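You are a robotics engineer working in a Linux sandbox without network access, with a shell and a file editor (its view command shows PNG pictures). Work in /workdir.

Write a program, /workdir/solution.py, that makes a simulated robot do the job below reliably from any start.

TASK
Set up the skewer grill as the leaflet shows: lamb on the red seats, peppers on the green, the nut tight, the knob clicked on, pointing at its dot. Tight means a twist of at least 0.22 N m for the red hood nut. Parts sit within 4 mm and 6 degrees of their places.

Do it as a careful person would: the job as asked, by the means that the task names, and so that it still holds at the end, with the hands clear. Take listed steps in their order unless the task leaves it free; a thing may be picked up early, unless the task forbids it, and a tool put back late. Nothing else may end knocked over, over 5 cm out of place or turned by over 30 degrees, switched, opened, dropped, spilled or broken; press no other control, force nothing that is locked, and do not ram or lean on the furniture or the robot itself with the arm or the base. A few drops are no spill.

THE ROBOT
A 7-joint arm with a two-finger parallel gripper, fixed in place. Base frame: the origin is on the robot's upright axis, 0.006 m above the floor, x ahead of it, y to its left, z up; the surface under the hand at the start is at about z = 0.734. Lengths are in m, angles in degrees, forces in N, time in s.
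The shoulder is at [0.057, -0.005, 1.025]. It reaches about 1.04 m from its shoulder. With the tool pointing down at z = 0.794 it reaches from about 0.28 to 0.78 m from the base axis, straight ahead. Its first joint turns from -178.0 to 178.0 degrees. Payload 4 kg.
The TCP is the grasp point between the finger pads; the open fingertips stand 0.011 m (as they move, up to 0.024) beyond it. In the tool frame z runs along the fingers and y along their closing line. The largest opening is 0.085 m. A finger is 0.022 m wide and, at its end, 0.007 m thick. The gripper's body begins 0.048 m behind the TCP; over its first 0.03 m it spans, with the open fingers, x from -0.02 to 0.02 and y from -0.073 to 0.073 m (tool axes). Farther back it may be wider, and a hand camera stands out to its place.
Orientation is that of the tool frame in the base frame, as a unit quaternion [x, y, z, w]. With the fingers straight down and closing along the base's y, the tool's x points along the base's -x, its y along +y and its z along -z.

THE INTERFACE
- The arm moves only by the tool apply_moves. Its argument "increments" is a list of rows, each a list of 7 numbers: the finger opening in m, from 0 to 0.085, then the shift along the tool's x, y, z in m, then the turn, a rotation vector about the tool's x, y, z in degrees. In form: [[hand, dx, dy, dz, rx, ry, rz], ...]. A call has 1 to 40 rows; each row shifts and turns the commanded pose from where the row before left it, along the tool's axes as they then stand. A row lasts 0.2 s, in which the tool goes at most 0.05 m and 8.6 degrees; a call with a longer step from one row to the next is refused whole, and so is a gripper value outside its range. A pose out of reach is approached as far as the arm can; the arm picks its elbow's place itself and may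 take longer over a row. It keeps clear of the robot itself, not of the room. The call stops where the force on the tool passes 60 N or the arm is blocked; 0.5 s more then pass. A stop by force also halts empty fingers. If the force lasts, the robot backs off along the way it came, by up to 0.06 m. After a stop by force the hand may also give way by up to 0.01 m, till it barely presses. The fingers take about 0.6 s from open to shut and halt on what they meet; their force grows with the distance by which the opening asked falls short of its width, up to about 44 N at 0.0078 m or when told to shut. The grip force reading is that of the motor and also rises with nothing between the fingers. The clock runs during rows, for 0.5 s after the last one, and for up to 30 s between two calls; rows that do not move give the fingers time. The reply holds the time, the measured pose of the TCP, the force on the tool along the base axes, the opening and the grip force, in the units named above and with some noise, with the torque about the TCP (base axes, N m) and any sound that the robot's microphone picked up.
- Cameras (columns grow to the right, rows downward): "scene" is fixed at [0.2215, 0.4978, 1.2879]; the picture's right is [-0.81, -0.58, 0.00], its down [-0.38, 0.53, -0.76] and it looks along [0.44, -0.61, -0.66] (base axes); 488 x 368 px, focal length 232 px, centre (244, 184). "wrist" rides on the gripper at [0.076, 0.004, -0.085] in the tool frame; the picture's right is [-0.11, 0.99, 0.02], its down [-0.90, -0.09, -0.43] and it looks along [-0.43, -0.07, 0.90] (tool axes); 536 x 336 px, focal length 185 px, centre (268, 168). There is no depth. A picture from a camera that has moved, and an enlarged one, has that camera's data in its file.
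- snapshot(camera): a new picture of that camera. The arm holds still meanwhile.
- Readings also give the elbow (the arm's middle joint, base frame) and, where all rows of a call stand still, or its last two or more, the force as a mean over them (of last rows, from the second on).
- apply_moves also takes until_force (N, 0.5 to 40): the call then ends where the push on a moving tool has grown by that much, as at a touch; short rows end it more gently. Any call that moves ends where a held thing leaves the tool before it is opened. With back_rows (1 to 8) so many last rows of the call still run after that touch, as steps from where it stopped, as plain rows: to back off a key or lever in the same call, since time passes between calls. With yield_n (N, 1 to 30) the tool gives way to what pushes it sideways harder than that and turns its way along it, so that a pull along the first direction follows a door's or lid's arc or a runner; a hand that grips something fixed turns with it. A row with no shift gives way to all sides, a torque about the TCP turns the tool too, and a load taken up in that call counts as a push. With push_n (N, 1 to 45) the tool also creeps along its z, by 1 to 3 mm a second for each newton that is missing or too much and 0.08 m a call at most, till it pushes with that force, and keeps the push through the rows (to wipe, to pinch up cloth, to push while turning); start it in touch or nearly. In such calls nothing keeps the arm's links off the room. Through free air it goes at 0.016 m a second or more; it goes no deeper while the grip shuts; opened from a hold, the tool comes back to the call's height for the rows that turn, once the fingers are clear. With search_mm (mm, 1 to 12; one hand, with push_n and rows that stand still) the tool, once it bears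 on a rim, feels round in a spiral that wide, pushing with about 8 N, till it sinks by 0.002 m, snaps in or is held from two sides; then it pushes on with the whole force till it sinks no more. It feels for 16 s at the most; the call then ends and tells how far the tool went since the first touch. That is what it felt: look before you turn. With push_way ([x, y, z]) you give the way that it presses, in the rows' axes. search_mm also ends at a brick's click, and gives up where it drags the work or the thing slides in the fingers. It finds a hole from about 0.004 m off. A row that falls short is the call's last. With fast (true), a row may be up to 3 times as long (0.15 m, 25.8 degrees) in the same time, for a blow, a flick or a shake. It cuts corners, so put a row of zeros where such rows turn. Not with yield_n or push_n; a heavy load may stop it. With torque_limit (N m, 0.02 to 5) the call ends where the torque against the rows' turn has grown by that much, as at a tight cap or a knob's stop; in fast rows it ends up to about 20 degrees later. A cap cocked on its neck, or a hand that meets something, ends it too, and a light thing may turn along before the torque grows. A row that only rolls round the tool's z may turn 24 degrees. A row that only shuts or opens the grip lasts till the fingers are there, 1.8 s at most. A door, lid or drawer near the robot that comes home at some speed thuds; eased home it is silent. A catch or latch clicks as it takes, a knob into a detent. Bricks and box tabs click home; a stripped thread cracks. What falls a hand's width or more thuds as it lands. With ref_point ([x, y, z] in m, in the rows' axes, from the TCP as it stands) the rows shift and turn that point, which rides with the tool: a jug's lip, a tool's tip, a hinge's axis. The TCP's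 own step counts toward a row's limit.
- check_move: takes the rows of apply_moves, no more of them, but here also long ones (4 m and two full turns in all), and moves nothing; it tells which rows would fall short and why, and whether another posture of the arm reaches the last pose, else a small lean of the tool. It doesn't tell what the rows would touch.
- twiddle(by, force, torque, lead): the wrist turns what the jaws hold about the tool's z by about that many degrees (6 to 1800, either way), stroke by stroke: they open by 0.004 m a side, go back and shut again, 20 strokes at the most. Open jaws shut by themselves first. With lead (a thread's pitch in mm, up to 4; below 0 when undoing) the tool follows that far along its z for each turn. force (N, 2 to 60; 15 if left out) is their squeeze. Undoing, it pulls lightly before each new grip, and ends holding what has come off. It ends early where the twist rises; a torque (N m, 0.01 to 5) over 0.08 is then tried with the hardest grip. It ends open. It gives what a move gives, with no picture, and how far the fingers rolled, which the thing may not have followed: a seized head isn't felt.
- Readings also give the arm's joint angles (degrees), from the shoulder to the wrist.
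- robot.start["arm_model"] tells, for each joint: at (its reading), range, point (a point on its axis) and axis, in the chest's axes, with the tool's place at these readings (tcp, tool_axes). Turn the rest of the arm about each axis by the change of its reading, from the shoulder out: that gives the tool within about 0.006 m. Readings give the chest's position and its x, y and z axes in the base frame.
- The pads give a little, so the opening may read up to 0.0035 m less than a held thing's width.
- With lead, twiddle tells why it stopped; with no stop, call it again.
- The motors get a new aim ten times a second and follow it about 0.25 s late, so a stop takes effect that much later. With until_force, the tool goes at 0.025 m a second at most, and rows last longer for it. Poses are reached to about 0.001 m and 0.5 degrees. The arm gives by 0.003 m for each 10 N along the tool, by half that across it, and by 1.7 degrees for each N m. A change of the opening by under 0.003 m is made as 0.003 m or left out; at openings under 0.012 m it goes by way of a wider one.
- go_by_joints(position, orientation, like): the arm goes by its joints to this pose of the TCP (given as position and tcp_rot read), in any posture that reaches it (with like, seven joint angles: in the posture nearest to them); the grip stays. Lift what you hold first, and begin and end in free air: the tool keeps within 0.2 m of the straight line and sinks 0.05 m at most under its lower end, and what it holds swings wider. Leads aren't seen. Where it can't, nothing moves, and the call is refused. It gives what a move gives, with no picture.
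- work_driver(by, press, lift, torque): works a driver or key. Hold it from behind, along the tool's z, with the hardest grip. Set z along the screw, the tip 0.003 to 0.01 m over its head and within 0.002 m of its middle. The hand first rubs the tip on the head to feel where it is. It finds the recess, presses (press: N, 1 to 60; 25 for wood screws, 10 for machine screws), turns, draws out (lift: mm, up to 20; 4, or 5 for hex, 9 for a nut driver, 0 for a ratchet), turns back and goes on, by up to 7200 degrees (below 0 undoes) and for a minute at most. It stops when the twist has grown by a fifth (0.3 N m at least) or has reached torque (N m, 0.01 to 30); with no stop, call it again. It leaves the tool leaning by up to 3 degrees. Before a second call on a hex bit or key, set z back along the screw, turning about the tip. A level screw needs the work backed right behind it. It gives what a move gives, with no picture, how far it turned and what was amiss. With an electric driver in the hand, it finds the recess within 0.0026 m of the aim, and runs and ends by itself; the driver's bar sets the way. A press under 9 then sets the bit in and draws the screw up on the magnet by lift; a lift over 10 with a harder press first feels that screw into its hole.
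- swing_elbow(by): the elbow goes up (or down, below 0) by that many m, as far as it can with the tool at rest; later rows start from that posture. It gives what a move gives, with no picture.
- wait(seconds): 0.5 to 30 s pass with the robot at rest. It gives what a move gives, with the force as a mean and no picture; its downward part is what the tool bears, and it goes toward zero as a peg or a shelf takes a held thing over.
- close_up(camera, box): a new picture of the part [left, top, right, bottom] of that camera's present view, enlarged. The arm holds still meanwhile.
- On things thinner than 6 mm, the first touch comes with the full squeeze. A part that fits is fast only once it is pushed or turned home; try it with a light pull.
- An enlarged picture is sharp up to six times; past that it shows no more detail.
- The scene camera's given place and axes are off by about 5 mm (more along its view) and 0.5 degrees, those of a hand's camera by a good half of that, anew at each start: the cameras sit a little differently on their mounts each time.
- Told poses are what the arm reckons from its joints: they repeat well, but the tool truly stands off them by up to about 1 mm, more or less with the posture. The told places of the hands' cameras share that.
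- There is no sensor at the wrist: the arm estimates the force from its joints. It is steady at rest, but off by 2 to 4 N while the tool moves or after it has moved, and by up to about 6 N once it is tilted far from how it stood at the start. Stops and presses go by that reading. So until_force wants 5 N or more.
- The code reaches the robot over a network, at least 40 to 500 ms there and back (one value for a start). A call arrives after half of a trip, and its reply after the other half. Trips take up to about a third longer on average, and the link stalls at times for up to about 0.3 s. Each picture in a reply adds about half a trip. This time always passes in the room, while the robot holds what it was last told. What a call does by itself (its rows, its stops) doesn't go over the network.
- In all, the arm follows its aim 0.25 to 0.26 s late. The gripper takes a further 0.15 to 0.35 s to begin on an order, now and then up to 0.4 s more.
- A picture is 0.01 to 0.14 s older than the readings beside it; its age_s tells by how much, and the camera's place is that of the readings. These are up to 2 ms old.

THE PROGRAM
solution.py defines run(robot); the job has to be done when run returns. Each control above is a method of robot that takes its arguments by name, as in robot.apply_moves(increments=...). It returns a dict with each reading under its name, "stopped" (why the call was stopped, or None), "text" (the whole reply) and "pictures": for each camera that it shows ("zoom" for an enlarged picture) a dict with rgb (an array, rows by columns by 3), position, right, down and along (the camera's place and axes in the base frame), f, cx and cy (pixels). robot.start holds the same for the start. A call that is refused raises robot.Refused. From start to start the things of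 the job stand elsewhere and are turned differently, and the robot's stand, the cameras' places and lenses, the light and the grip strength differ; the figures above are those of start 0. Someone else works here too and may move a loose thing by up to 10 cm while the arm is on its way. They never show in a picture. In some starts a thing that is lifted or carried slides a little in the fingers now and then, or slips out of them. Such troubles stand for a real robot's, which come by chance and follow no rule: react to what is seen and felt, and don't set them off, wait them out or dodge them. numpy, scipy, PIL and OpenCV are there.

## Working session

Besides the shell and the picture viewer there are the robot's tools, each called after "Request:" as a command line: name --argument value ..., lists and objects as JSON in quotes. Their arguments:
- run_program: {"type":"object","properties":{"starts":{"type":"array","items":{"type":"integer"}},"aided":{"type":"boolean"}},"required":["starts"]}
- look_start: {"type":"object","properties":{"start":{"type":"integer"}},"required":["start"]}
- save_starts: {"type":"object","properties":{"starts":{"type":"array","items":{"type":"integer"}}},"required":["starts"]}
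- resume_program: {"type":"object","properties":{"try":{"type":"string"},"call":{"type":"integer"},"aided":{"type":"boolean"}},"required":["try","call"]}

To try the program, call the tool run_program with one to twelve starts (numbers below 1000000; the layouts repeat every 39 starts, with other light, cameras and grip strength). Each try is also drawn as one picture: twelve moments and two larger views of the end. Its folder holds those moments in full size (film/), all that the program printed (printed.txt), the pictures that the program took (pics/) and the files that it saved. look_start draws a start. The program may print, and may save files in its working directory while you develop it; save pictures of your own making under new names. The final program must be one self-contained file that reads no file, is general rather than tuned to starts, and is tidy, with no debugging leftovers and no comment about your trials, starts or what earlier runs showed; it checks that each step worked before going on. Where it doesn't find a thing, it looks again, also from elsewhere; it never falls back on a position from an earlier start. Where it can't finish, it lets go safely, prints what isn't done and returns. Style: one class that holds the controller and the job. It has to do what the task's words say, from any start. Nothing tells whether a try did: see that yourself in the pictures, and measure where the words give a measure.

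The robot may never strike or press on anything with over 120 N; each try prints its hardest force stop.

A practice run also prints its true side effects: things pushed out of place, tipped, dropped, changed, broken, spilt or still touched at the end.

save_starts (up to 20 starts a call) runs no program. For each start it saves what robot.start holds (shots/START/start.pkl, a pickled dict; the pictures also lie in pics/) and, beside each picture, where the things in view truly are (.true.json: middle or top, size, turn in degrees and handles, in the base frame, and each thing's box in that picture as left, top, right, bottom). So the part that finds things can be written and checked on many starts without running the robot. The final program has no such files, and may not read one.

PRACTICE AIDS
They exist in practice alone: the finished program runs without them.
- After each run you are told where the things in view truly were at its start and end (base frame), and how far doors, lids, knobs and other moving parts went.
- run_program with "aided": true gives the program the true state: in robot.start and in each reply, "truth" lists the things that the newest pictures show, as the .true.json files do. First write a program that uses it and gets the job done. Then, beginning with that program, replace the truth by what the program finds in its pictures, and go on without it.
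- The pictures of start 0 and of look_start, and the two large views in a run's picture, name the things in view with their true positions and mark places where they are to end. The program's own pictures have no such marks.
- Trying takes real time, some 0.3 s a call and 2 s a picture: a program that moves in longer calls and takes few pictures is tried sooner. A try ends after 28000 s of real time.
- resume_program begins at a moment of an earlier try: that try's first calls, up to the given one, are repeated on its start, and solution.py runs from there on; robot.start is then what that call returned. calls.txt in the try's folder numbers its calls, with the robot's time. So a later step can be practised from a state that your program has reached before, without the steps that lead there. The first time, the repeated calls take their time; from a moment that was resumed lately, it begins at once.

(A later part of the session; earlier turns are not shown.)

```bash
cd /workdir && ./lg 027_start5 027_start42 027_start60 027_start116 027_start61 027_start45 | cut -c1-220 | head -120
```

```text
== 027_start5 2039/1827 refused 2
#88 16 parts 
  ok: cup@88 cup@116 cup@142 cup@168 cup@195 cup@222 gua@251
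#263 MISHAP the guard was not gripped
  ok: gua@313 lam@343 pep@381 lam@420 pep@456 lam@496 pep@532
#539 pregrasp 0.65 0.3 [-0.031 0.042 0.03]
#539 MISHAP the pepper is not where it was
  ok: pep@588 hoo@652 nut@690
#717 sits nut 0.82 [0.8 2.9 1.9] 5.01
#717 MISHAP the nut does not seem to sit in its place
call 825 {'row 12: the torque grew by the amount asked'} F [0.3, -0.4, -1.0]
call 861 {'row 5: the torque grew by the amount asked'} F [-0.9, 0.0, -1.8]
call 865 {'row 3: the torque grew by the amount asked'} F [1.9, -0.4, -1.7]
  ok: kno@870
#883 hold 0.82 [1.1 -0.2 -0.1] [-0.9 3.2 -0.2]
#883 MISHAP the knob cannot be fitted as it is held
  ok: +k kno@963
#979 hold 0.82 [0.528 0.105 -0.015] [-1. 3.1 -0.7]
#983 height 7.17
call 984 {'row 6: sank', 'went': [0.0, 0.0001, -0.0068]} F [1.5, -0.7, 0.4]
#985 searched 0.54
#1002 pointer 0.8 [-0.91 0.355 0.56] 1.03
#1043 END [] cpu 189 mem 711
== 027_start42 1983/1633 refused 5
#89 16 parts 
  ok: cup@89
#102 MISHAP the cup was not gripped
  ok: +c cup@151 cup@176 cup@202 cup@228 cup@255 cup@283 gua@309 lam@338 pep@374 lam@413 lam@449 pep@487 pep*@526
#538 hold 0.51 [-4.9 -0.2 4.6] [0. 0. 0.]
  ok: +p pep@571 hoo@640 nut@678
call 820 {'row 12: the torque grew by the amount asked'} F [0.6, 0.7, -1.2]
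call 824 {'row 3: the torque grew by the amount asked'} F [0.9, 0.4, 1.6]
  ok: kno@829
#853 height 7.42
call 854 {'row 6: sank', 'went': [-0.0007, -0.0011, -0.0083]} F [0.7, 1.3, 0.5]
#855 searched -0.38
#872 pointer 0.77 [-1. 0.3 0.7] 1.07
#917 END [] cpu 169 mem 721
== 027_start60 1817/1497 refused 3
#89 16 parts 
  ok: cup@89 cup@116 cup@140 cup@165 cup@191 cup@216 gua@242 pep@271 lam@306 pep@343 lam*@384 +l lam@432
#461 grill 0.54 739 [-1.2 1.9 0.]
  ok: pep*@474 +p pep@519
#545 grill 0.51 414 [-0.4 2. 0.]
  ok: lam*@558
#566 MISHAP the lamb is not where it was
  ok: lam*@614
call 627 {'row 2: the held thing left the tool'} F [2.3, -0.6, -0.1]
#627 MISHAP the lamb slipped out of the fingers
  ok: +l lam*@675 +l lam@724 hoo@791 nut@829
call 952 {'row 8: the torque grew by the amount asked'} F [2.5, 1.5, -0.2]
call 956 {'row 3: the torque grew by the amount asked'} F [0.8, 0.6, 3.0]
  ok: kno@961
#974 hold 0.82 [0.256 -0.256 0.406] [0.8 3.1 0.2]
#983 height 6.98
call 984 {'row 6: sank', 'went': [-0.0009, 0.0008, -0.0057]} F [1.5, 0.5, 1.0]
#985 searched 0.75
#1003 pointer 0.77 [-0.351 -0.322 0.292] -2.76
#1043 END [] cpu 185 mem 719
== 027_start116 2042/1713 refused 6
#89 16 parts 
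  ok: cup@89 cup@117 cup@145 cup@171 cup@198 cup@225 gua@253 lam@287 pep@324 lam@362 lam@403 pep@442
#448 pregrasp 0.53 0.32 [-0.049 0.178 0.365]
#448 MISHAP the pepper is not where it was
  ok: pep@496 pep@535
#559 point 0.2 [-13.4 -7.6 0.6]
#559 MISHAP the's point is out of sight
  ok: +p pep@641 hoo@708 nut@745
call 892 {'row 11: the torque grew by the amount asked'} F [0.5, 1.1, -1.6]
call 896 {'row 4: the torque grew by the amount asked'} F [1.5, 1.9, -1.0]
  ok: kno@901
#915 MISHAP the knob was not gripped
  ok: kno@964
#976 MISHAP the knob was not gripped
  ok: kno@1025
#1038 MISHAP the knob was not gripped
  ok: kno@1087
#1099 MISHAP the knob was not gripped
  ok: kno@1147
#1160 MISHAP the knob was not gripped
  ok: kno@1209
#1221 MISHAP the knob was not gripped
#1295 END ['knob'] cpu 212 mem 721
== 027_start61 1811/1429 refused 3
#89 16 parts 
  ok: cup@89 cup@117 cup@145 cup@168 cup@192 cup@220 gua@249 lam@281 pep@318 lam@356 pep@391 lam@432 pep*@469 +p pep@515 hoo@581 nut@619
call 666 {'row 11: the torque grew by the amount asked'} F [-0.3, -2.0, 0.2]
call 770 {'row 8: the torque grew by the amount asked'} F [1.1, -0.6, -0.1]
call 774 {'row 2: the torque grew by the amount asked'} F [-0.2, -0.8, -1.5]
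  ok: kno*@779 +k kno@823
#840 hold 0.78 [0.1 -0.1 -1.3] [0.4 5.3 -0.4]
#841 grill 0.48 668 [2.1 -0.7 -0.]
#844 height 8.93
call 845 {'row 6: sank', 'went': [-0.0022, 0.0003, -0.0083]} F [1.9, -0.7, 1.8]
#846 searched -0.22
#863 pointer 0.77 [-0.615 -0.125 0.594] -0.67
#905 END [] cpu 162 mem 719
== 027_start45 1923/1357 refused 2
#88 16 parts lea:0.49/31 boa:0.48/0 cup:0.49/1 cup:0.49/0 cup:0.46/0 cup:0.45/0
  ok: cup@88 cup@113 cup@140 cup@165 cup@190 cup@214
#234 grill 0.42 839 [1.9 1.7 0.]
  ok: gua@242
#256 hold 0.44 [1.1 -0.4 2.6] [0.032 0.548 0.039]
  ok: lam@275 pep@316
#344 hold 0.45 [-0.004 0.14 0.472] [0. 0. -0.]
  ok: lam@358
#382 point 0.31 [-1.7 0.1 -0.1]
  ok: lam@403 pep@442 pep@483
#507 point 0.28 [3.3 -3.8 0.]
#518 height 29.79
  ok: hoo@574
#604 height 11.14
call 605 {'went': [-0.0005, 0.0006, -0.0001]} F [5.9, -4.9, 6.0]
#606 searched 0.56
  ok: nut@613
call 739 {'row 4: the torque grew by the amount asked'} F [1.3, 0.2, -1.2]
call 743 {'row 2: the torque grew by the amount asked'} F [0.7, 1.2, 0.2]
  ok: kno@748
#767 grill 0.32 439 [1.7 0.3 0.]
#770 height 9.68
```

```bash
cd /workdir && cat src/00_head.py src/35_parts.py src/65_plan.py
```

```text
"""Sets up the skewer grill: cups, guard, skewers, hood, then nut and knob.

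Every part is found by fitting a model of its shape to several pictures of the
hand camera, which is first calibrated on the grill. Grips and ways are planned
against a model of the hand and of all that was seen. Each step is checked by
sight or touch, and done again if it failed. Lengths are in metres and angles in
degrees; shapes are given at nominal size and scaled by the measured grill.
"""
import functools
import itertools
from types import SimpleNamespace as Record

import cv2
import numpy as np
from scipy import ndimage
from scipy.spatial.transform import Rotation

MM = 0.001
X, Y, Z = np.eye(3)
OPEN = 0.085
GREEN, RED, RED_OR_GREEN, YELLOW, VIVID, WARM, WOOD, PALE, DARK = range(9)
SQUARE = 20
TOUCH = 6
FINGER_ROOM = 0.006
REGRIP = 12
THREAD_LEAD = 1.25 * MM
TIGHT = 0.4
NUT_SEAT = 218.8 * MM * Z
TABLE_HEIGHT = 0.74
NO_PLAN = Record(cost=np.inf)
FROM_THE_FRONT = (-65, 30), (180, 5), (65, 30)
FROM_CLOSE_BY = (-60, 32), (0, 15), (60, 32)
FROM_ALL_ROUND = (0, 33), (-100, 36), (180, 22), (100, 36)
LEVERS = np.array([3, 3, 2, 2, 1, 1, 0.5])


# ---------------------------------------------------------------- the things of the job

def band(colour, radius, heights, count=6, lean=90, at=(0, 0, 0)):
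    """Spots of a colour round the z axis, as rows of point, normal and colour."""
    azimuth, height = grid(turns(count), heights)
    azimuth = azimuth + 37 * height
    points = (radius * direction(azimuth) + np.outer(height, Z) + at) * MM
    return np.column_stack([points, direction(azimuth, lean), np.full(len(points), colour)])


def patch(colour, xs, ys, height):
    """Spots of a colour on a level face."""
    return np.column_stack(grid(np.multiply(xs, MM), np.multiply(ys, MM), height * MM, 0, 0, 1, colour))


def turns(count):
    return np.arange(count) * 360 / count


def rod(radius, low, high, **options):
    return turned([(0, low), (radius, low), (radius, high), (0, high)], **options)


def tube(inner, outer, low, high):
    return turned([(outer - 1, low), (outer, low), (outer, high), (inner, high), (inner, low), (outer - 1, low)])


def kind_of(name, **traits):
    """A kind of thing: its shape and coloured spots for the eye, its hull (mm) for the planner."""
    defaults = dict(paint=np.zeros((0, 7)), hull=[], blocks=[], round=True, freedom=np.ones(6), count=1, rests=[],
                    squeeze=OPEN)
    return Record(name=name, **{**defaults, **traits})


def grip(width, height, pitch, depth, cost=0.0, spin=0, final=True, slack=6):
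    """A grip across a part's axis at a height, the fingertips 'depth' beyond that point (mm).

    A positive pitch swings the part's foot towards the camera. A grip that is not 'final'
    serves only to lay the part down where it can be gripped better. The part may be
    narrower there than 'width' by up to 'slack'.
    """
    return Record(width=width * MM, height=height * MM, depth=depth * MM, cost=cost, final=final, slack=slack * MM,
                  tool=about(Z, spin) @ about(Y, 180 - pitch))


def low_grip(width, height, pitch, lowest, **options):
    """A grip whose fingertips reach down to the height 'lowest'."""
    depth = (height - lowest - 11 * abs(np.sin(np.radians(pitch)))) / np.cos(np.radians(pitch))
    return grip(width, height, pitch, depth, **options)


def handle_grip(pitch, beyond):
    """A grip on a skewer's handle whose fingertips reach 'beyond' its axis."""
    sine, cosine = np.abs(np.sin(np.radians(pitch))), np.cos(np.radians(pitch))
    final = 35 <= pitch <= 60
    return grip(12.6, 134 - 9 * cosine, pitch, (beyond - 11 * abs(cosine)) / sine, final=final,
                cost=(12 - beyond) / 4 + (abs(pitch - 48) / 15 if final else 1))


def skewer(name, seat_colour, food, handle_colour):
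    return kind_of(
        name=name, colours=[seat_colour, VIVID], seat_colour=seat_colour, count=3, size=0.05, spacing=1.2 * MM, middle=70 * MM * Z,
        shape=[turned([(0, 0), (0.6, 0), (2.4, 5), (2.4, 120)], drawn='contour'),
               turned([(0, 31), (15, 31), (18, 50), (18, 100), (16, 110), (0, 110)], drawn=None),
               turned([(0, 119), (4.7, 119), (6.1, 122), (6.1, 146.8), (4.7, 149.8), (0, 149.8)], drawn='contour')],
        paint=np.vstack(food + [band(handle_colour, 5, [121, 126, 131, 137, 143, 148]),
                                band(handle_colour, 3, [149], 3, 0)]),
        hull=[(3, 0, 31), (17, 31, 110), (6, 110, 150)], entry=27, squeeze=3.5 * MM, sure=0.45, rests=[(90, 15, [], [])],
        grips=[handle_grip(pitch, beyond) for pitch in (37, 48, 59) for beyond in (8.5, 12)]
        + [handle_grip(pitch * side, 8) for pitch in (50, 70, 90, 110, 130) for side in (-1, 1) if pitch * side != 50]
        + [grip(12.6, 134, pitch, 12, cost=3, final=False) for pitch in (-25, 0, 25)]
        + [grip(39, height, pitch * side, 8, cost=6, final=False, slack=21)
           for height in (45, 70, 96) for pitch in (62, 90, 118) for side in (-1, 1)])


SIDEWAYS = -135, -90, -45, 45, 90, 135, 180
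SEATS = 64 * direction(np.arange(30, 360, 60))
GRILL = kind_of(
    name='grill', size=0.08, round=False, freedom=(1, 1, 1, 0, 0, 1), spacing=3 * MM, middle=45 * MM * Z,
    shape=[turned([(22, 40), (29, 40), (29, 46.2), (28.2, 47), (23, 47), (20.8, 44.8), (20.8, 40), (22, 40)],
                  seat, 'contour') for seat in SEATS]
    + [turned([(0, 41), (22, 41), (22, 50), (14, 50), (14, 199), (3.9, 199), (3.9, 226), (0, 226)], drawn=None)],
    paint=np.vstack([band(RED_OR_GREEN, 25, [46], 8, 0, seat) for seat in SEATS]
                    + [band(PALE, 8, [42], 3, 0, seat) for seat in SEATS]
                    + [patch(DARK, [110, 128, 144], [-38, -12, 12, 38], 30)]),
    hull=[(98, 0, 40), (93, 40, 47), (14, 47, 199), (4, 199, 228)], blocks=[((88, -44, 0), (150, 44, 30))])
GRILL_DETAILS = [rod(4, 199.5, 227, drawn='contour'), rod(97.5, 0, 39.5, drawn=None),
                 block((90, -44, 29.4), (150, 44, 29.5), 'contour'), rod(3, 30, 42, at=(127, 0, 0), drawn='contour'),
                 rod(3, 30, 30.1, at=(102.5, 0, 0), drawn='contour')]
BOARD = kind_of(
    name='board', size=0.15, round=False, freedom=(1, 1, 0, 0, 0, 1), spacing=4 * MM, middle=np.array([-127, 0, 10]) * MM,
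    shape=[block((-287, -140, 9.9), (33, 140, 10), 'contour'), block((-20, -132, 10.5), (20, 132, 38))]
    + [rod(2.8, 38.3, 38.4, at=(0, y, 0), drawn='contour') for y in np.arange(-112.5, 113, 45)],
    paint=patch(WOOD, [-280, -265, -200, -130, -60, 0, 27], [-134, -120, -45, 45, 120, 134], 10),
    blocks=[((-287, -140, 0), (33, 140, 10)), ((-20, -132, 0), (20, 132, 38))])
TABLE = kind_of(
    name='table', size=0.5, round=False, freedom=(1, 1, 0, 0, 0, 1), spacing=20 * MM, middle=np.zeros(3),
    shape=[block((-470, -600, -0.1), (400, 600, 0), 'contour')],
    blocks=[((-470, -1200, -40), (400, 600, 0)), ((-1500, 605, -700), (600, 700, 1500)),
            ((400, -1200, -700), (500, 700, 1500))])
BEFORE_THE_TABLE = kind_of(name='empty room', shape=[], blocks=[((-1500, -1200, -300), (-520, 700, 300))])
LEAFLET = kind_of(
    name='leaflet', size=0.15, round=False, freedom=(1, 1, 0, 0, 0, 1), spacing=12 * MM, middle=150 * MM * Z, lean=30.8,
    shape=[block((-0.1, y, 7), (0, y + 0.1, 272), 'contour') for y in np.arange(-205, 206, 102.5)]
    + [block((-0.1, -205, z), (0, 205, z + 0.1), 'contour') for z in (7, 139.5, 272)]
    + [block((1, -214, 0), (1.1, 214, 303.5), 'contour')],
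    blocks=[((0, -215, 0), (20, 215, 305))])
CUP = kind_of(
    name='cup', size=0.018, count=6, spacing=2 * MM, middle=15 * MM * Z,
    shape=[turned([(0, 0), (19.7, 0), (19.8, 4), (23, 24), (19.7, 24), (16.9, 3.5), (7, 3.5), (7, 31), (5.7, 31),
                   (3.2, 22), (3.2, 4), (0, 4)])],
    grips=[low_grip(46, 23, pitch, lowest, cost=abs(pitch) / 30 + (lowest - 9.5) / 3)
           for pitch in (-30, -18, 0, 18, 30) for lowest in (9.5, 12)]
    + [grip(46, 20, pitch, 8, cost=abs(pitch) / 20, final=False) for pitch in SIDEWAYS],
    entry=8, hull=[(23, 0, 25), (7, 25, 31)], step=3, sure=0.52,
    rests=[(0, 15, [0], [0]), (24, 14, turns(6), [0]), (83, 22, turns(18), [0]), (163, 15, turns(6), [0])])
GUARD = kind_of(
    name='guard', size=0.06, spacing=3 * MM, middle=65 * MM * Z, shape=[tube(23, 26, 0, 130)],
    grips=[grip(52, 104, pitch * side, 11, cost=abs(pitch - 50) / 30) for pitch in (40, 52, 65, 80) for side in (-1, 1)]
    + [grip(52, 65, pitch, 11, cost=2, final=False) for pitch in (-90, 90)],
    entry=188, hull=[(26, 0, 130)], step=5, sure=0.52, rests=[(0, 65, [0], [0]), (90, 26, turns(18) / 2, [0])])
HOOD = kind_of(
    name='hood', size=0.08, spacing=3 * MM, middle=15 * MM * Z,
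    shape=[turned([(85, 0), (88, 0), (88, 13), (86, 15), (18, 15), (18, 30), (4.6, 30), (4.6, 11), (85, 11), (85, 0)])],
    grips=[low_grip(36, 26, pitch, 17, cost=abs(pitch) / 8) for pitch in (-24, -12, 0, 12, 24)],
    entry=38.5, hull=[(88, 0, 15), (18, 15, 30)], step=5, sure=0.48, rests=[(0, 15, [0], [0]), (180, 15, [0], [0])])
LAMB = skewer('lamb skewer', RED, [band(RED, 12, [35, 42, 49, 64, 70, 76, 90, 98, 106]), band(PALE, 13, [56.5, 82.5], 8)], VIVID)
PEPPER = skewer('pepper skewer', GREEN, [band(GREEN, 13, [35, 40, 65, 71, 97, 105]), band(YELLOW, 13, [55.5, 86.5], 10),
                                         band(PALE, 13, [46, 77.5])], GREEN)
SKEWERS = LAMB, PEPPER
NUT = kind_of(
    name='nut', colours=[RED], size=0.014, spacing=1.5 * MM, middle=11 * MM * Z,
    shape=[turned([(0, 0), (16.3, 0), (16.3, 18), (13, 20.5), (7, 21.7), (0, 22)], drawn='contour')],
    paint=np.vstack([band(RED, 14, [2, 16], 10), band(RED, 8, [20], 5, 0), band(RED, 11, [0], 5, 180)]),
    grips=[low_grip(33, 12, pitch, lowest, cost=lowest / 3 + abs(pitch) / 20)
           for pitch in (-30, -15, 0, 15, 30) for lowest in (3, 11)]
    + [grip(33, 10, pitch, 4, cost=abs(pitch) / 20 + 4, final=False) for pitch in SIDEWAYS],
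    entry=0, hull=[(17, 0, 22)], step=1.5, sure=0.66,
    rests=[(0, 11, [0], [0]), (28, 14, turns(6), [0]), (90, 17, turns(16), [0]), (180, 11, [0], [0])])
SCREWING_GRIP = low_grip(33, 12, 0, 4)
KNOB = kind_of(
    name='knob', colours=[VIVID, WOOD], size=0.014, round=False, spacing=1.5 * MM, middle=11 * MM * Z,
    shape=[turned([(0, 0), (16, 0), (16, 11), (14, 13), (0, 13)], drawn='contour'),
           block((-14.5, -5.5, 10), (14.5, 5.5, 26), 'contour'), block((2.2, -1.6, 26.3), (13.2, 1.6, 26.4), 'contour')],
    paint=np.vstack([band(WARM, 14, [2, 10], 8), patch(WARM, np.arange(-11, -3), 0, 26),
                     patch(PALE, np.arange(4, 12), 0, 26), band(WARM, 11, [0], 5, 180)]),
    grips=[low_grip(11, 22, pitch, 14, cost=abs(pitch) / 20, spin=spin)
           for pitch in (-20, 0, 12, 20, 30) for spin in (0, 180)]
    + [low_grip(32, 16, pitch, 2, cost=3 + pitch / 20, spin=spin * side)
       for pitch in (24, 32, 42) for spin in (45, 60, 72, 84) for side in (-1, 1)]
    + [grip(32, 7, pitch, 4, cost=abs(pitch) / 20, spin=spin, final=False) for pitch in SIDEWAYS for spin in turns(12)],
    entry=12, hull=[(16, 0, 26)], step=1.5, sure=0.6,
    rests=[(0, 11, [0], turns(24)), (28, 14, turns(6), turns(18)), (100, 15, turns(12), turns(12)),
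           (180, 15, [0], turns(12) / 2)])
PARTS = LAMB, PEPPER, HOOD, GUARD, NUT, KNOB, CUP


    # ------------------------------------------------------------ planning

    def crowding(self, gap, stops, axes, but=None):
        """For each path of the hand, the cost of coming near things; infinite where it would hit one."""
        solids = self.solids(but)
        floors, others = ([solid for solid in solids if wide == (not solid.round and solid.half[:2].min() > 0.1)]
                          for wide in (True, False))
        way = np.concatenate([np.linspace(a, b, int(norm(b - a).max() / 0.03) + 2)[1:]
                              for a, b in itertools.pairwise(stops)] + [stops[:1]])
        poses = way.reshape(-1, 3), np.tile(axes, (len(way), 1, 1))
        costs = 0
        for balls, group, least, ample in ((finger_balls(gap), floors, -2, 2), (finger_balls(gap), others, -4, 7),
                                           (self.body, solids, 3, 22)):
            gaps = clearance(balls, *poses, group, ample * MM).reshape(len(way), -1).min(0) / MM
            costs = costs + np.where(gaps > least, 14 * ramp(gaps, ample, least) ** 3, np.inf)
        return costs

    def plan_pick(self, part, grip, place=None):
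        """The best way to take a loose part with a grip: stand-off, grip and lifted place."""
        hold, poses = holding(part, grip), [part]
        if part.kind is GUARD:
            poses.append(placed(GUARD, middle_of(part), part.axes @ about(X, 180), part.scale))
        spins = about(Z, turns(24 if part.kind.round else 1))
        axes = np.concatenate([pose.axes @ about(Z, azimuth_of(pose.axes[2]) * part.kind.round) @ spins @ hold.axes.T
                               for pose in poses])
        positions = np.repeat([pose.origin for pose in poses], len(spins), 0) - axes @ hold.origin
        positions, axes = positions[axes[:, 2, 2] < -0.15], axes[axes[:, 2, 2] < -0.15]
        if not len(axes):
            return NO_PLAN
        up = part.axes[:, 2] if part.axes[2, 2] > 0.97 else Z
        stops = np.array([positions - 0.065 * axes[..., 2], positions, positions + 0.055 * up])
        costs = self.crowding(hold.width + 2 * FINGER_ROOM, stops, axes, place or part) + 3 * np.abs(axes[:, 2, 1]) + grip.cost
        return changed(self.best_posture(stops, axes, costs + self.ill_omen(positions, axes)), part=part, hold=hold)

    def ill_omen(self, positions, axes):
        """The cost of tool poses for being like ones that have failed."""
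        return sum(5 * (norm(positions - position) < 0.02) * (axes[..., 1] @ tried[:, 1]) ** 8
                   * (axes[..., 2] @ tried[:, 2]) ** 8 for position, tried in self.failures)

    def plan_put(self, hold, target, rise, but=None):
        """The best way to set a held part down as the target stands: hover, release and stand-off."""
        axes = target.axes @ about(Z, turns(24 if target.kind.round else 1)) @ hold.axes.T
        positions = target.origin - axes @ hold.origin
        stops = np.array([positions + rise * Z, positions, positions - 0.055 * axes[..., 2]])
        costs = self.crowding(hold.width + 8 * MM, stops, axes, but)
        return self.best_posture(stops, axes, costs + self.ill_omen(positions, axes))

    def plan_fit(self, hold, place):
        return self.plan_put(hold, self.target(place), (hold.kind.entry * hold.scale + 20) * MM)

    def free_spots(self, room):
        """Handy places on the table or the board that have this much room about them."""
        spots = in_room(self.table, np.column_stack(grid(np.arange(-0.36, 0, 0.03), np.arange(-0.48, 0.5, 0.03), 0)))
        plate = solids_of(self.fixed[1])[0]
        inside = np.min(plate.half[:2] - np.abs((spots - plate.centre) @ plate.axes[:, :2]), 1)
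        spots = np.vstack([(spots + np.outer(inside > 0, 2 * plate.half[2] * Z))[np.abs(inside) > room / 2]] + self.flats)
        gaps = np.min([distance_to(solid, spots + 0.02 * Z) for solid in self.solids()
                       if solid.round or solid.half[:2].min() < 0.1], 0)
        merits = (np.minimum(gaps, room) * 10 - np.abs(norm(spots[:, :2]) - 0.58) - 0.5 * norm(spots - self.position)
                  + 0.1 * (np.arange(len(spots))[::-1] < len(self.flats)))
        return spots[distinct(merits, spots, 0.08, 10)]

    def prospects(self, part):
        """For each grip, the cost of fitting a part so held to its farthest open place, or else of regripping it."""
        place = max((place for place in self.places if place.kind is part.kind),
                    key=lambda place: norm(self.target(place).origin) - place.done)
        options = []
        for grip in part.kind.grips:
            cost = self.plan_fit(holding(part, grip), place).cost if grip.final else np.inf
            options.append(Record(grip=grip, cost=cost, place=place) if np.isfinite(cost)
                           else Record(grip=grip, cost=REGRIP * (1 + self.setbacks), place=None))
        return place, options

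    def best_pick(self, options, bound=np.inf):
        """Of several options (a part, a grip and the cost of what follows), the cheapest with its pick."""
        best = NO_PLAN
        for option in sorted(options, key=lambda option: option.cost + option.grip.cost):
            if option.cost + option.grip.cost + 0.5 < min(best.cost, bound):
                pick = self.plan_pick(option.part, option.grip)
                best = cheapest([best, changed(pick, cost=option.cost + pick.cost, place=option.place)])
        return best

    def plan_park(self):
        """The best way to lay the held part down so that it can then be gripped better."""
        held, kind, best = self.held, self.held.kind, NO_PLAN
        options = [option for option in self.prospects(held)[1] if option.place]
        enough = 5 + min([option.cost + option.grip.cost for option in options], default=REGRIP)
        rests = [(round(lean / 90) * 90, height) for lean, height, _, _ in kind.rests if not 0 < lean < 60]
        for (lean, height), spot in itertools.product(rests, self.free_spots(0.04 + 1.4 * kind.size)):
            for heading in (0, 40, -40, 80, -80, 130, -130, 180) if lean == 90 or not kind.round else (0,):
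                axes = about(Z, azimuth_of(-spot) + heading) @ about(Y, lean)
                if lean == 90:
                    axes = axes @ about(Z, -azimuth_of(held.axes[2]))
                part = placed(kind, spot + height * held.scale * MM * Z, axes, held.scale)
                if best.cost < enough + lean / 15 or any(clash(part, other) > 4 * MM for other in self.things()):
                    continue
                plan = self.plan_put(held, part, 0.05)
                cost = plan.cost + lean / 15
                if cost < best.cost:
                    pick = self.best_pick([changed(option, part=part) for option in options], best.cost - cost)
                    best = cheapest([best, changed(plan, cost=cost + min(pick.cost, enough + REGRIP), part=part)])
        return best

    def burden(self, part):
        """The cost of what a part would drag along when it is lifted."""
        depths = [max(clash(changed(part, origin=part.origin + rise * Z), other) for rise in (0.012, 0.025, 0.04))
                  for other in self.loose if other is not part]
        return np.maximum(np.array(depths) / MM - 2, 0).sum()

    def plan_step(self, places):
        """Which part to take next and how, and its place; None for that where it must be regripped first."""
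        options = []
        for kind in {place.kind.name: place.kind for place in places}.values():
            parts = [(part, self.burden(part)) for part in self.loose if part.kind is kind]
            if parts:
                place, prospects = self.prospects(parts[0][0])
                nearness = -20 * norm(self.target(place).origin[:2])
                options += [changed(option, part=part, cost=option.cost + nearness + burden)
                            for option, (part, burden) in itertools.product(prospects, parts)]
        return required(self.best_pick(options), f'no {places[0].kind.name} can be gripped')
```

```bash
cd /workdir && cat src/70_job.py
```

```text
    # ------------------------------------------------------------ taking and setting down

    def still_there(self, view, part):
        others = self.things(part)
        return (norm(middle_of(part) - self.position) > 0.16 or trace(view, part, others)[3].mean() < 0.6
                or edge_score([view], part, others) > 0.2 or refine([view], part, others).score > 0.42)

    def sight_again(self, plan):
        """A plan's loose part as it is seen from close by, provided that nothing has moved there."""
        part = plan.part
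        others, view = self.things(part), self.shoot(corners(middle_of(part), 0.1), 0.45)
        seen = refine(part.views + [view], part, others, leeway(part.kind, 1.5))
        score = edge_score([view], seen, others)
        self.note('pregrasp', seen.score, score, (middle_of(seen) - middle_of(part)) / MM)
        if score < max(0.3, refine([view], seen, others).score - 0.25):
            self.failures.append((plan.stops[1], plan.axes))
            raise RuntimeError(f'the {part.kind.name} is not where it was')
        ensure(all(self.still_there(view, other) for other in self.loose if other is not part),
               f'things near the {part.kind.name} are not where they were')
        return seen

    def firm_up(self, hold):
        """Shuts the fingers step by step while they barely squeeze."""
        while self.reply['finger_force'] < 10 and self.opening > hold.narrowest - 3 * MM:
            self.set_fingers(self.opening - 3.1 * MM)

    def close_on(self, hold):
        """Shuts the fingers as hard as a part bears; tells whether they met it."""
        self.set_fingers(hold.width - hold.kind.squeeze)
        self.firm_up(hold)
        return hold.narrowest < self.gap < hold.width + 2.5 * MM

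    def grasp(self, plan, position, axes):
        """Goes in from a plan's stand-off and grips its part; backs out where that fails."""
        self.move(position - 0.045 * axes[:, 2], axes)
        if not self.feel_to(position):
            self.move(self.position - MM * axes[:, 2], axes)
        if norm(self.position - position) > 8 * MM or not self.close_on(plan.hold):
            self.failures.append((position, axes))
            self.set_fingers(plan.hold.width + 2 * FINGER_ROOM)
            self.move(plan.stops[0])
            raise RuntimeError(f'the {plan.part.kind.name} was not gripped')

    def approach(self, plan):
        """Goes to a plan's stand-off and opens the fingers for its grip."""
        self.travel(plan)
        self.set_fingers(plan.hold.width + 2 * FINGER_ROOM)
        self.doubt = middle_of(plan.part)

    def take(self, plan):
        """Goes to a part, makes sure where it lies, grips and lifts it."""
        part, hold = plan.part, plan.hold
        self.approach(plan)
        seen = self.sight_again(plan)
        position, axes = moved_along(plan.stops[1], plan.axes, part, seen)
        self.grasp(plan, position, axes)
        self.forget(part)
        self.held = changed(hold, origin=hold.origin + (position - self.position) @ self.axes * (X + Z))
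        lifted = self.aim[0] + plan.stops[2] - plan.stops[1]
        if not self.move(lifted, speed=0.025, until_force=12):
            self.move(position, speed=0.025, until_force=2 * TOUCH + 12)
            self.let_go()
            raise RuntimeError(f'the {part.kind.name} is caught')
        self.check_hold()

    def hand_view(self):
        """A picture of the held part, with the camera given in the tool frame."""
        self.settle()
        balls = hull_balls(carried(self.held, self.position, self.axes))
        view = self.shoot(np.vstack([corners(ball[:3], ball[3] + 0.02) for ball in balls]), 0.3)
        return changed(view, eye=self.camera.eye, axes=self.camera.axes)

    def check_hold(self):
        """Looks how the held part sits in the fingers."""
        self.firm_up(self.held)
        view, before = self.hand_view(), self.held
        self.held = sight_hold(view, before)
        self.note('hold', self.held.score, (self.held.origin - before.origin) / MM, rotation_vector(self.held.axes @ before.axes.T))
        return view

    def check_point(self, hover):
        """Looks where a held skewer's point is, against a bare background near the hovering pose."""
        offsets = spread_over(np.zeros(3), 0.24, 0.04, (0, 0.05, 0.1))
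        positions, axes = hover.stops[0] + offsets, np.tile(hover.axes, (len(offsets), 1, 1))
        point = self.held.origin
        beyond = ball_row(point, point + 0.35 * unit(point - self.camera.eye), 0.01)
        clutter = [solid for part in self.things() for solid in solids_of(part)]
        costs = 10 * norm(offsets) + 5 * ramp(clearance(beyond, positions, axes, clutter), 0.02, 0)
        costs[clearance(self.hand(), positions, axes, self.solids()) < 0.02] = np.inf
        self.travel(required(self.best_posture(positions[None], axes, costs), 'there is no room to look at the skewer'))
        views, before = [self.check_hold()], self.held
        self.held = sight_point(views, before)
        if self.held.score < 0.55:
            self.move(self.aim[0] + 0.015 * Z)
            views.append(self.hand_view())
            self.held = sight_point(views, before)
        self.held = sight_point(views, sight_hold(views[-1], self.held))
        self.note('point', self.held.score, (self.held.origin - before.origin) @ before.axes / MM)
        if self.held.score < 0.25:
            raise RuntimeError("the skewer's point is out of sight")

    def let_go(self):
        """Opens the fingers and draws the hand back."""
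        self.held = None
        self.doubt = self.position
        self.set_fingers(self.gap + 9 * MM)
        self.move(self.aim[0] - 0.055 * self.aim[1][:, 2], speed=0.06)
        self.settle()

    def park(self):
        """Lays the held part down on a free spot and looks how it came to rest."""
        plan = required(self.plan_park(), f'there is no room to lay the {self.held.kind.name} down')
        self.travel(plan)
        self.feel_to(plan.stops[1] - 2 * MM * Z, slow=0.025)
        self.let_go()
        self.search(middle_of(plan.part), 0.1)

    # ------------------------------------------------------------ fitting parts to the grill

    def grill_near(self, point):
        """The grill as a picture from here shows it about a point, and that picture."""
        view = self.shoot(corners(point, 0.09), 0.5)
        grill, others = self.assembly()
        others += [carried(self.held, *self.tool_in(view))] if self.held else []
        if trace(view, grill, others)[3].sum() < 80:
            return self.grill, view
        seen = refine([view], grill, others, (1, 1, 0, 0, 0, 0.2))
        self.note('grill', seen.score, trace(view, grill, others)[3].sum(), (seen.origin - grill.origin) / MM)
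        if seen.score < 0.25 or norm(seen.origin - grill.origin) > 4 * MM:
            raise RuntimeError('the grill is not where it was')
        return seen, view

    def height_over(self, target):
        return (carried(self.held, self.position, self.axes).origin - target.origin)[2]

    def line_up(self, place):
        """Brings the held part upright and right over its place, by sight; gives the tool's goal."""
        excuse = f'the {place.kind.name} cannot be fitted as it is held'
        if place.kind in SKEWERS:
            self.check_point(required(self.plan_fit(self.held, place), excuse))
        self.travel(required(self.plan_fit(self.held, place), excuse))
        self.check_hold()
        target = self.target(place)
        target.origin = in_room(self.grill_near(target.origin)[0], place.origin)
        axes = swing(self.aim[1] @ self.held.axes[:, 2], Z) @ self.aim[1]
        if not place.kind.round:
            axes = target.axes @ self.held.axes.T
        rise = (place.kind.entry * target.scale + 6) * MM
        if not self.feel_to(target.origin + rise * Z - axes @ self.held.origin, axes):
            raise RuntimeError(f'the {place.kind.name} met something over its place')
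        self.settle()
        return self.aim[0] + target.origin - carried(self.held, self.position, self.axes).origin, axes

    def press_down(self, force, **options):
        self.rows(np.zeros((6, 6)), push_n=force, push_way=(-self.axes[2]).tolist(), **options)

    def clicked(self):
        return 'snap' in self.sounds or 'click' in self.sounds

    def insert(self, place):
        """Lowers the held part into its place; tells whether it went home, and else lifts it again."""
        position, axes = self.line_up(place)
        target, above = self.target(place), self.aim[0]
        self.sounds = ''
        if self.feel_to(position + max(place.kind.entry * target.scale - 6, 0) * MM * Z, slow=0.02):
            self.feel_to(position - 7 * MM * Z, slow=0.014)
        self.note('height', self.height_over(target) / MM)
        if self.height_over(target) > 5 * MM and place.kind not in SKEWERS:
            self.press_down(10, search_mm=4)
            self.feel_to(self.position - (self.height_over(target) + 7 * MM) * Z, axes)
            self.note('searched', self.height_over(target) / MM)
        home = abs(self.height_over(target)) < 5 * MM
        place.fast = home and place.kind is KNOB and self.clicked()
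        if not home:
            self.failures.append((position, axes))
            self.move(self.position * (X + Y) + (above[2] + 0.01) * Z, axes, 0.04)
        return home

    def confirm(self, place):
        """Lets go of a part and looks that it sits in its place."""
        self.let_go()
        place.done = True
        view = self.shoot(corners(middle_of(self.target(place)), 0.04 + place.kind.size), 0.4)
        ensure(self.sits(place, [view]), f'the {place.kind.name} does not seem to sit in its place')

    def quarter_turn(self, plan, position):
        """One stroke on the nut; tells whether the twist of a tight nut ended it."""
        self.move(position, plan.axes @ about(Z, -45))
        ensure(self.close_on(plan.hold), 'the nut is not between the fingers')
        self.move(position - THREAD_LEAD / 4 * Z, plan.axes @ about(Z, 45), torque_limit=TIGHT)
        return 'torque' in str(self.reply['stopped'])

    def tighten(self, place):
        """Screws the nut down its stud from straight above, until the twist has ended two strokes in a row."""
        plan = required(self.plan_pick(self.target(place), SCREWING_GRIP, place), 'the nut cannot be reached')
        self.approach(plan)
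        ensure(self.sits(place, [self.shoot(corners(plan.stops[1], 0.05), 0.3)]), 'the nut is not on its stud')
        ensure(self.feel_to(plan.stops[1]), 'the fingers met something over the nut')
        offset, ends = plan.stops[1] - plan.part.origin, [False]
        while not all(ends[-2:]):
            ensure(len(ends) < 40, 'the nut did not come tight')
            position = self.target(place).origin + offset
            ends.append(self.quarter_turn(plan, position))
            offset = offset + (self.position - position) * (X + Y) / 3  # the grip draws the hand towards the stud
            place.origin = np.maximum(place.origin - THREAD_LEAD / 4 * Z, NUT_SEAT)
            self.set_fingers(self.gap + 9 * MM)
        place.origin = NUT_SEAT
        self.confirm(place)
        place.fast = True

    def sight_knob(self, place):
        """The knob on its shaft as it is seen from three sides, and the turn that would bring it to its dot."""
        target = self.target(place)
        views = self.pictures_of(corners(middle_of(target), 0.04), 0.2, 0.22, FROM_CLOSE_BY)
        knob = sight_pointer(views, target, self.things(place))
        self.note('pointer', knob.score, (knob.origin - target.origin) / MM, rotation_vector(target.axes @ knob.axes.T)[2])
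        self.doubt = target.origin
        ensure(knob.score > 0.3, 'the knob is not on its shaft')
        return knob, rotation_vector(target.axes @ knob.axes.T)[2]

    def click_on(self, place):
        """Grips the knob on its shaft anew, turns it to its dot and presses it home; after that it turns no more."""
        knob, turn = self.sight_knob(place)
        plan = required(cheapest(self.plan_pick(knob, grip, place) for grip in KNOB.grips if grip.final),
                        'the knob cannot be reached')
        self.approach(plan)
        self.grasp(plan, plan.stops[1], plan.axes)
        self.move(*moved_along(*self.aim, knob, changed(knob, axes=about(Z, np.clip(turn, -15, 15)) @ knob.axes)))
        self.sounds = ''
        for force in (14, 22, 32, 45):
            if abs(turn) <= 15 and not self.clicked():
                self.press_down(force)
        place.fast = self.clicked()
        self.let_go()
        if abs(turn) <= 15 and not place.fast:
            self.failures.append((plan.stops[1], plan.axes))
            raise RuntimeError('the knob did not click on')

    # ------------------------------------------------------------ the job

    def open_places(self):
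        return [place for place in self.places if not place.done or (place.kind in (NUT, KNOB) and not place.fast)]

    def next_step(self):
        return min([place.step for place in self.open_places()], default=np.inf)

    def step(self):
        """Fits one more part, in the leaflet's order, or brings one nearer to that."""
        places = [place for place in self.open_places() if place.step == self.next_step()]
        if places[0].done:
            (self.tighten if places[0].kind is NUT else self.click_on)(places[0])
            return
        plan = self.plan_step(places)
        self.note('PLAN', plan.part.kind.name, plan.part.origin, plan.cost, plan.place and plan.place.origin, plan.hold.axes[:, 2])
        self.take(plan)
        if not plan.place:
            self.park()
            return
        ensure(any(self.insert(plan.place) for _ in range(3)), f'the {plan.part.kind.name} did not go home')
        self.confirm(plan.place)
        if len(places) == 1 and plan.part.kind in SKEWERS:
            self.inspect()

    def recover(self):
        """Empties the hand and looks anew at what may have changed."""
        doubt = self.doubt
        if self.held:
            self.park()
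        self.inspect()
        if doubt is not None:
            self.search(doubt, 0.17)
        if self.anything_missing():
            self.search_table()
        if self.setbacks >= 3:
            self.search_closely()
        self.doubt = None

    def work(self):
        """Goes through the steps; after a mishap it takes stock and goes on, as long as that gets it further."""
        upset, least = False, np.inf
        while self.setbacks < 12 and (not self.places or self.open_places() or upset):
            try:
                self.save()
                if not self.places:
                    self.survey()
                    self.note(' '.join('%s:%.2f/%.0f'%(p.kind.name[:3],p.score,angle_between(p.axes[:,2],Z)) for p in self.things()), self.grill.scale)
                    upset = False
                elif upset:
                    self.recover()
                    upset = False
                else:
                    self.step()
            except (RuntimeError, self.robot.Refused) as mishap:
                print(f'Mishap: {mishap}.')
                self.note('MISHAP', mishap)
                upset = True
            left = len(self.open_places()) if self.places else np.inf
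            least, self.setbacks = (left, 0) if left < least else (least, self.setbacks + 1)

    def leave(self):
        """Sets down what the hand may still hold, looks the work over and takes the hand clear of it."""
        try:
            if self.held:
                self.park()
            if self.places:
                self.look_over()
                self.face(middle_of(self.grill), 0, 30, 0.5)
        except (RuntimeError, self.robot.Refused):
            if self.held:
                self.held = None
                self.feel_to(self.position * (X + Y) + self.grill.origin * Z)
                self.let_go()
            self.move(self.position + 0.1 * Z, until_force=2 * TOUCH)

    def run(self):
        self.work()
        self.leave()
        undone = [place.kind.name for place in self.open_places()] if self.places else ['everything']
        print('Not done: ' + ', '.join(undone) if undone else 'The grill is set up.')


def run(robot):
    GrillJob(robot).run()
```

```bash
cd /workdir && cat src/50_arm.py
```

```text
# ---------------------------------------------------------------- the robot at work

def carried(part, position, axes):
    """A part that is given in a frame, seen from outside that frame."""
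    return changed(part, origin=position + axes @ part.origin, axes=axes @ part.axes)


def moved_along(position, axes, part, moved):
    """A pose after it has moved as a part did."""
    turn = moved.axes @ part.axes.T
    return moved.origin + turn @ (position - part.origin), turn @ axes


def holding(part, grip):
    """A part in the tool frame, as a grip holds it."""
    tcp = grip.height * part.scale * Z + grip.tool[:, 2] * (grip.depth * part.scale - fingertip(grip.width * part.scale))
    return changed(part, origin=-tcp @ grip.tool, axes=grip.tool.T, grip=grip, width=grip.width * part.scale,
                   narrowest=grip.width * part.scale - grip.slack)


def cheapest(plans):
    return min(plans, key=lambda plan: plan.cost)


def ensure(condition, complaint):
    if not condition:
        raise RuntimeError(complaint)


def required(plan, complaint):
    ensure(np.isfinite(plan.cost), complaint)
    return plan


def ring(centre, radius):
    return centre + radius * direction(turns(12))


def corners(centre, radius):
    return centre + np.column_stack(grid(*[(-radius, radius)] * 3)) * 0.75


class GrillJob:
    """The robot's controller and the job."""

    def __init__(self, robot):
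        self.robot = robot
        start = robot.start
        self.arm = upright_arm(start['arm_model'], np.array(start['chest position']))
        self.errors = np.zeros(13)
        self.palette = self.grill = self.table = self.held = self.doubt = None
        self.sounds, self.setbacks = '', 0
        self.read(start)
        self.aim = (self.position, self.axes)
        self.opening = OPEN
        camera = view_of(start['pictures']['wrist'], np.zeros((2, 7, 3)))
        tool = np.array(start['chest axes']).T @ np.array(start['arm_model']['tool_axes']).T
        self.camera = corrected(changed(camera, told_eye=(camera.told_eye - self.position) @ tool,
                                        told_axes=tool.T @ camera.told_axes), self.errors)
        self.body = body_balls(self.camera.eye - 0.04 * self.camera.axes[:, 2])
        self.stand = [cylinder(self.arm.point[0], Z, 0.06, -0.5, 0.2), box(Z - 0.54 * X, np.eye(3), (0.5, 0.5, 1)),
                      box(self.arm.point[0] - 0.35 * Z, np.eye(3), (0.12, 0.2, 0.2))]
        self.fixed, self.loose, self.unknown, self.flats = [], [], [], []
        self.places, self.failures = [], []
        self.twists = itertools.cycle((0, 0, 0, 25, -25, 12, -15))

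    # ------------------------------------------------------------ what is where

    def target(self, place):
        """The part that belongs in a place, as it would sit there."""
        return thing(place.kind, in_room(self.grill, place.origin), self.grill.axes @ about(Z, 180), self.grill.scale)

    def fitted(self, but=None):
        return [self.target(place) for place in self.places if place.done and place is not but]

    def assembly(self):
        """The grill as one shape with the parts that sit snugly on it, and the other things."""
        snug = CUP, GUARD, HOOD
        pieces = [changed(piece, at=piece.at + place.origin) for place in self.places
                  if place.done and place.kind in snug for piece in place.kind.shape]
        kind = changed(GRILL, shape=GRILL.shape + GRILL_DETAILS + pieces, paint=np.zeros((0, 7)))
        return changed(self.grill, kind=kind), [part for part in self.fitted() if part.kind not in snug]

    def things(self, but=None):
        return [part for part in [self.grill] * bool(self.grill) + self.fixed + self.fitted(but) + self.loose
                if part is not but]

    def solids(self, but=None):
        return self.stand + self.unknown + [solid for part in [self.table] * bool(self.table) + self.things(but)
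                                            for solid in solids_of(part)]

    def hand(self):
        """The hand and what it holds as balls in the tool frame."""
        return np.vstack([finger_balls(self.gap), self.body] + ([hull_balls(self.held)] if self.held else []))

    # ------------------------------------------------------------ moving

    def read(self, reply):
        self.reply = reply
        self.joints = np.array(reply['joint angles'])
        turned, shift = arm_error(joint_lines(self.arm, self.joints), self.errors[6:])
        self.position = turned @ reply['position'] + shift
        self.axes = turned @ Rotation.from_quat(reply['tcp_rot']).as_matrix()
        self.gap = reply['finger_gap']
        self.sounds += str(reply.get('heard', ''))
        if reply.get('stopped'):
            self.aim = (self.position, self.axes)
        if self.held and (self.gap < self.held.narrowest or 'left the tool' in str(reply['stopped'])):
            name, self.held, self.doubt = self.held.kind.name, None, self.position
            raise RuntimeError(f'the {name} slipped out of the fingers')
        return reply

    def rows(self, steps, **options):
        """Runs rows of shift and turn; tells whether they ran to their end."""
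        reply = self.read(self.robot.apply_moves(
            increments=[[float(self.opening), *map(float, step)] for step in steps], **options))
        if 'push_n' in options:
            self.aim = (self.position, self.axes)
        return not reply['stopped']

    def move(self, position, axes=None, speed=0.1, **options):
        """A straight move of the tool; tells whether it got there."""
        start, now = self.aim
        axes = now if axes is None else axes
        turn = rotation_vector(now.T @ axes)
        count = int(max(norm(position - start) / (0.2 * speed), norm(turn) / 7.6)) + 1
        steps, reached = [], start
        for i, goal in enumerate(np.linspace(start, position, count + 1)[1:]):
            tool = now @ rotation(turn * i / count)
            shift = np.round((goal - reached) @ tool, 4)  # the robot takes whole tenths of a millimetre
            steps.append(np.append(shift, turn / count))
            reached = reached + tool @ shift
        self.aim = (position, axes)
        return all(self.rows(steps[first:first + 40], **options) for first in range(0, count, 40))

    def feel_to(self, position, axes=None, slow=0.012):
        """A straight move that is slow at its end and stops at a touch; tells whether it got there."""
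        way = position - self.aim[0]
        return ((norm(way) < 1.4 * slow or self.move(position - slow * unit(way), axes, 0.025, until_force=TOUCH))
                and self.move(position, axes, 0.01, until_force=TOUCH))

    def set_fingers(self, opening):
        self.opening = np.clip(opening, 0, OPEN)
        self.rows(np.zeros((1, 6)))

    def posture_clearance(self, joints, balls, solids):
        """The gap of the hand and the forearm to the solids in each posture."""
        positions, axes, elbow, wrist = forward(self.arm, joints)
        forearm = ball_row((0, 0, 0), (0, 0, 0.315), 0.065)
        return np.minimum(clearance(balls, positions, axes, solids),
                          clearance(forearm, wrist, frame(elbow - wrist), solids))

    def ladders(self, joints):
        """Rows of postures that lead from a given one with the tool going up or drawing back."""
        position, axes, _, _ = forward(self.arm, joints)
        found = [[tuple(joints)]]
        for way, distances in ((Z, (0.06, 0.13, 0.21, 0.3, 0.4)), (-axes[:, 2], (0.07, 0.16, 0.27))):
            ladder = found[0]
            for distance in distances:
                ladder = ladder + [tuple(nudged(self.arm, np.array(ladder[-1]), position + distance * way, axes))]
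                found.append(ladder)
        return found

    def route(self, goal):
        """Postures by way of which the arm gets to a goal posture without touching anything."""
        balls, solids = self.hand(), self.solids()
        ends = np.array([self.joints, goal])
        end_gaps, end_places = self.posture_clearance(ends, balls, solids), forward(self.arm, ends)[0]

        @functools.cache
        def margin(a, b):
            """The least gap on a stretch, leaving out where it widens from that at the route's ends."""
            way = np.linspace(a, b, int(norm(np.subtract(a, b) * LEVERS) / 4) + 4)[1:-1]
            away = norm(forward(self.arm, way)[0][:, None] - end_places)
            gaps = self.posture_clearance(way, balls, solids)
            return gaps[gaps < np.min(end_gaps - 0.3 * np.abs(end_gaps) - MM + 0.15 * away, 1)].min(initial=1)

        paths = []
        for out, back in itertools.product(self.ladders(self.joints), self.ladders(goal)):
            tucked = (out[-1][0] + back[-1][0]) / 2, 5, 0, 65, 0, 80, (out[-1][6] + back[-1][6]) / 2
            paths += [out + back[::-1], out + [tucked] + back[::-1]]
        paths.sort(key=lambda path: norm(np.diff(path, axis=0) * LEVERS).sum())
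        for needed, path in itertools.product((0.028, 0.016, 0.008, 0.003), paths):
            if all(margin(a, b) >= needed for a, b in itertools.pairwise(path)):
                kept = path[:1]
                for via, after in itertools.pairwise(path[1:]):
                    if margin(kept[-1], after) < needed:
                        kept.append(via)
                return np.array(kept[1:])
        raise RuntimeError('the arm has no free way')

    def by_joints(self, joints, position, axes):
        """Asks for a move by the joints; tells whether it was accepted."""
        turned, shift = arm_error(joint_lines(self.arm, joints), self.errors[6:])
        try:
            reply = self.robot.go_by_joints(position=((position - shift) @ turned).tolist(), like=joints.tolist(),
                                            orientation=Rotation.from_matrix(turned.T @ axes).as_quat().tolist())
        except self.robot.Refused:
            return False
        self.aim = (position, axes)
        ensure(not self.read(reply)['stopped'], 'the arm was stopped on its way')
        return True

    def swing_to(self, joints, position, axes, halvings=3):
        """A move by the joints; it is made in halves where it bulges far from the straight line or is refused."""
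        if self.held:
            self.firm_up(self.held)
        half = (self.joints + joints) / 2
        midway, midway_axes, _, _ = forward(self.arm, half)
        bulge, sag = norm(midway - (self.position + position) / 2), min(self.position[2], position[2]) - midway[2]
        if bulge < 0.14 and sag < 0.03 and self.by_joints(joints, position, axes):
            return
        if halvings:
            self.swing_to(half, midway, midway_axes, halvings - 1)
            self.swing_to(joints, position, axes, halvings - 1)
        else:
            ensure(bulge < 0.01 and self.move(position, axes), 'the arm cannot go the planned way')

    def travel(self, plan):
        """Goes to the first stop of a plan."""
        for via in self.route(plan.joints):
            self.swing_to(via, *forward(self.arm, via)[:2])
        self.swing_to(plan.joints, plan.stops[0], plan.axes)

    def best_posture(self, stops, axes, costs):
        """Of several straight paths through 'stops' (stops x paths), the cheapest and how to begin it."""
        kept = np.argsort(costs)[:min(np.isfinite(costs).sum(), 1500 // len(stops))]
        if not len(kept):
            return NO_PLAN
        joints = np.array([postures(self.arm, stop[kept], axes[kept]) for stop in stops])
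        swept = np.nan_to_num(np.abs(np.diff(joints, axis=0, prepend=joints[:1])).max((0, 3)))
        costs = (costs[kept] + strain(self.arm, joints).max(0) + (swept / 45) ** 4
                 + np.nan_to_num(np.abs(joints[0] - self.joints).max(-1)) / 200)
        posture, path = np.unravel_index(np.argsort(costs, axis=None)[:30], costs.shape)
        gaps = self.posture_clearance(np.nan_to_num(joints[:, posture, path]).reshape(-1, 7), self.body[:1], self.solids())
        costs = np.where(gaps.reshape(len(stops), -1).min(0) > 0.005, costs[posture, path], np.inf)
        best = costs.argmin()
        index = kept[path[best]]
        return Record(cost=costs[best], index=index, joints=joints[0, posture[best], path[best]],
                      stops=stops[:, index], axes=axes[index])

    # ------------------------------------------------------------ looking

    def shoot(self, points, grain):
        """A picture that holds the points, tiled from close-ups so that a pixel spans about 'grain' (mm)."""
        size = np.array(self.camera.rgb.shape[1::-1], float)
        pixels, depth = project(self.camera, (points - self.position) @ self.axes)
        low, high = np.clip(pixels.min(0), 0, size - 1), np.clip(pixels.max(0) + 1, 1, size)
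        zoom = np.clip(depth.mean() / self.camera.f / (grain * MM), 1, 6)
        tiles = np.clip(np.ceil((high - low) * zoom / size - 0.25), 1, 2)
        zoom = min(np.min(tiles * size / (high - low)), 6)
        tiles = np.minimum(tiles, np.floor(zoom + 0.25))
        step = size / max(zoom, tiles.max())
        corner = np.clip((low + high - tiles * step) / 2, 0, np.maximum(size - tiles * step, 0))
        pictures = [[self.robot.close_up(camera='wrist', box=[*map(float, at), *map(float, np.minimum(at + step, size))])
                     ['pictures']['zoom'] for at in (corner + step * (column, row) for column in range(int(tiles[0])))]
                    for row in range(int(tiles[1]))]
        view = corrected(view_of(pictures[0][0], joint_lines(self.arm, self.joints)), self.errors)
        view.rgb = np.uint8(joined([joined([np.float32(tile['rgb']) for tile in row], 1) for row in pictures], 0) + 0.5)
        view.distance = depth.mean()
        position, axes = self.tool_in(view)
        balls = np.vstack([finger_balls(self.gap), self.body[:3]])
        view.free = outside_balls(view, position + balls[:, :3] @ axes.T, balls[:, 3] + MM)
        self.palette = self.palette or palette_of(view, spread_over(points.mean(0), 0.33, 0.008))
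        return changed(view, edges=edge_field(view.rgb, 0.9), colours=classify(view.rgb, self.palette), fields={})

    def tool_in(self, view):
        axes = view.axes @ self.camera.axes.T
        return view.eye - axes @ self.camera.eye, axes

    def settle(self):
        return self.read(self.robot.wait(seconds=0.5))

    def face(self, target, azimuth, lean, distance, roll=None, sight=(-0.14, 0, 1)):
        """Brings the camera to see a target, as nearly as can be from the given side (0: the robot's)."""
        azimuths, leans, spins, scales = grid(turns(12), np.arange(5, 62, 8), turns(24), (1, 1.25))
        ways, bearing = direction(azimuths + azimuth_of(target), leans), azimuth_of(target)
        axes = frame(-ways, direction(bearing)) @ about(Z, spins) @ frame(np.array(sight), X).T
        positions = target + ways * (distance * scales)[:, None] - axes @ self.camera.eye
        costs = angle_between(ways, direction(bearing + 180 + azimuth, lean)) / 5 + 10 * (scales - 1)
        if roll is not None:
            costs += angle_between(axes[:, :, 1], direction(bearing - 90 + roll)) / 10
        costs[clearance(self.hand(), positions, axes, self.solids()) < 0.028] = np.inf
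        self.travel(required(self.best_posture(positions[None], axes, costs), 'there is no place to look from'))
        self.settle()

    def look(self, points, grain, *stance, **options):
        self.face(points.mean(0), *stance, **options)
        return self.shoot(points, grain)
```

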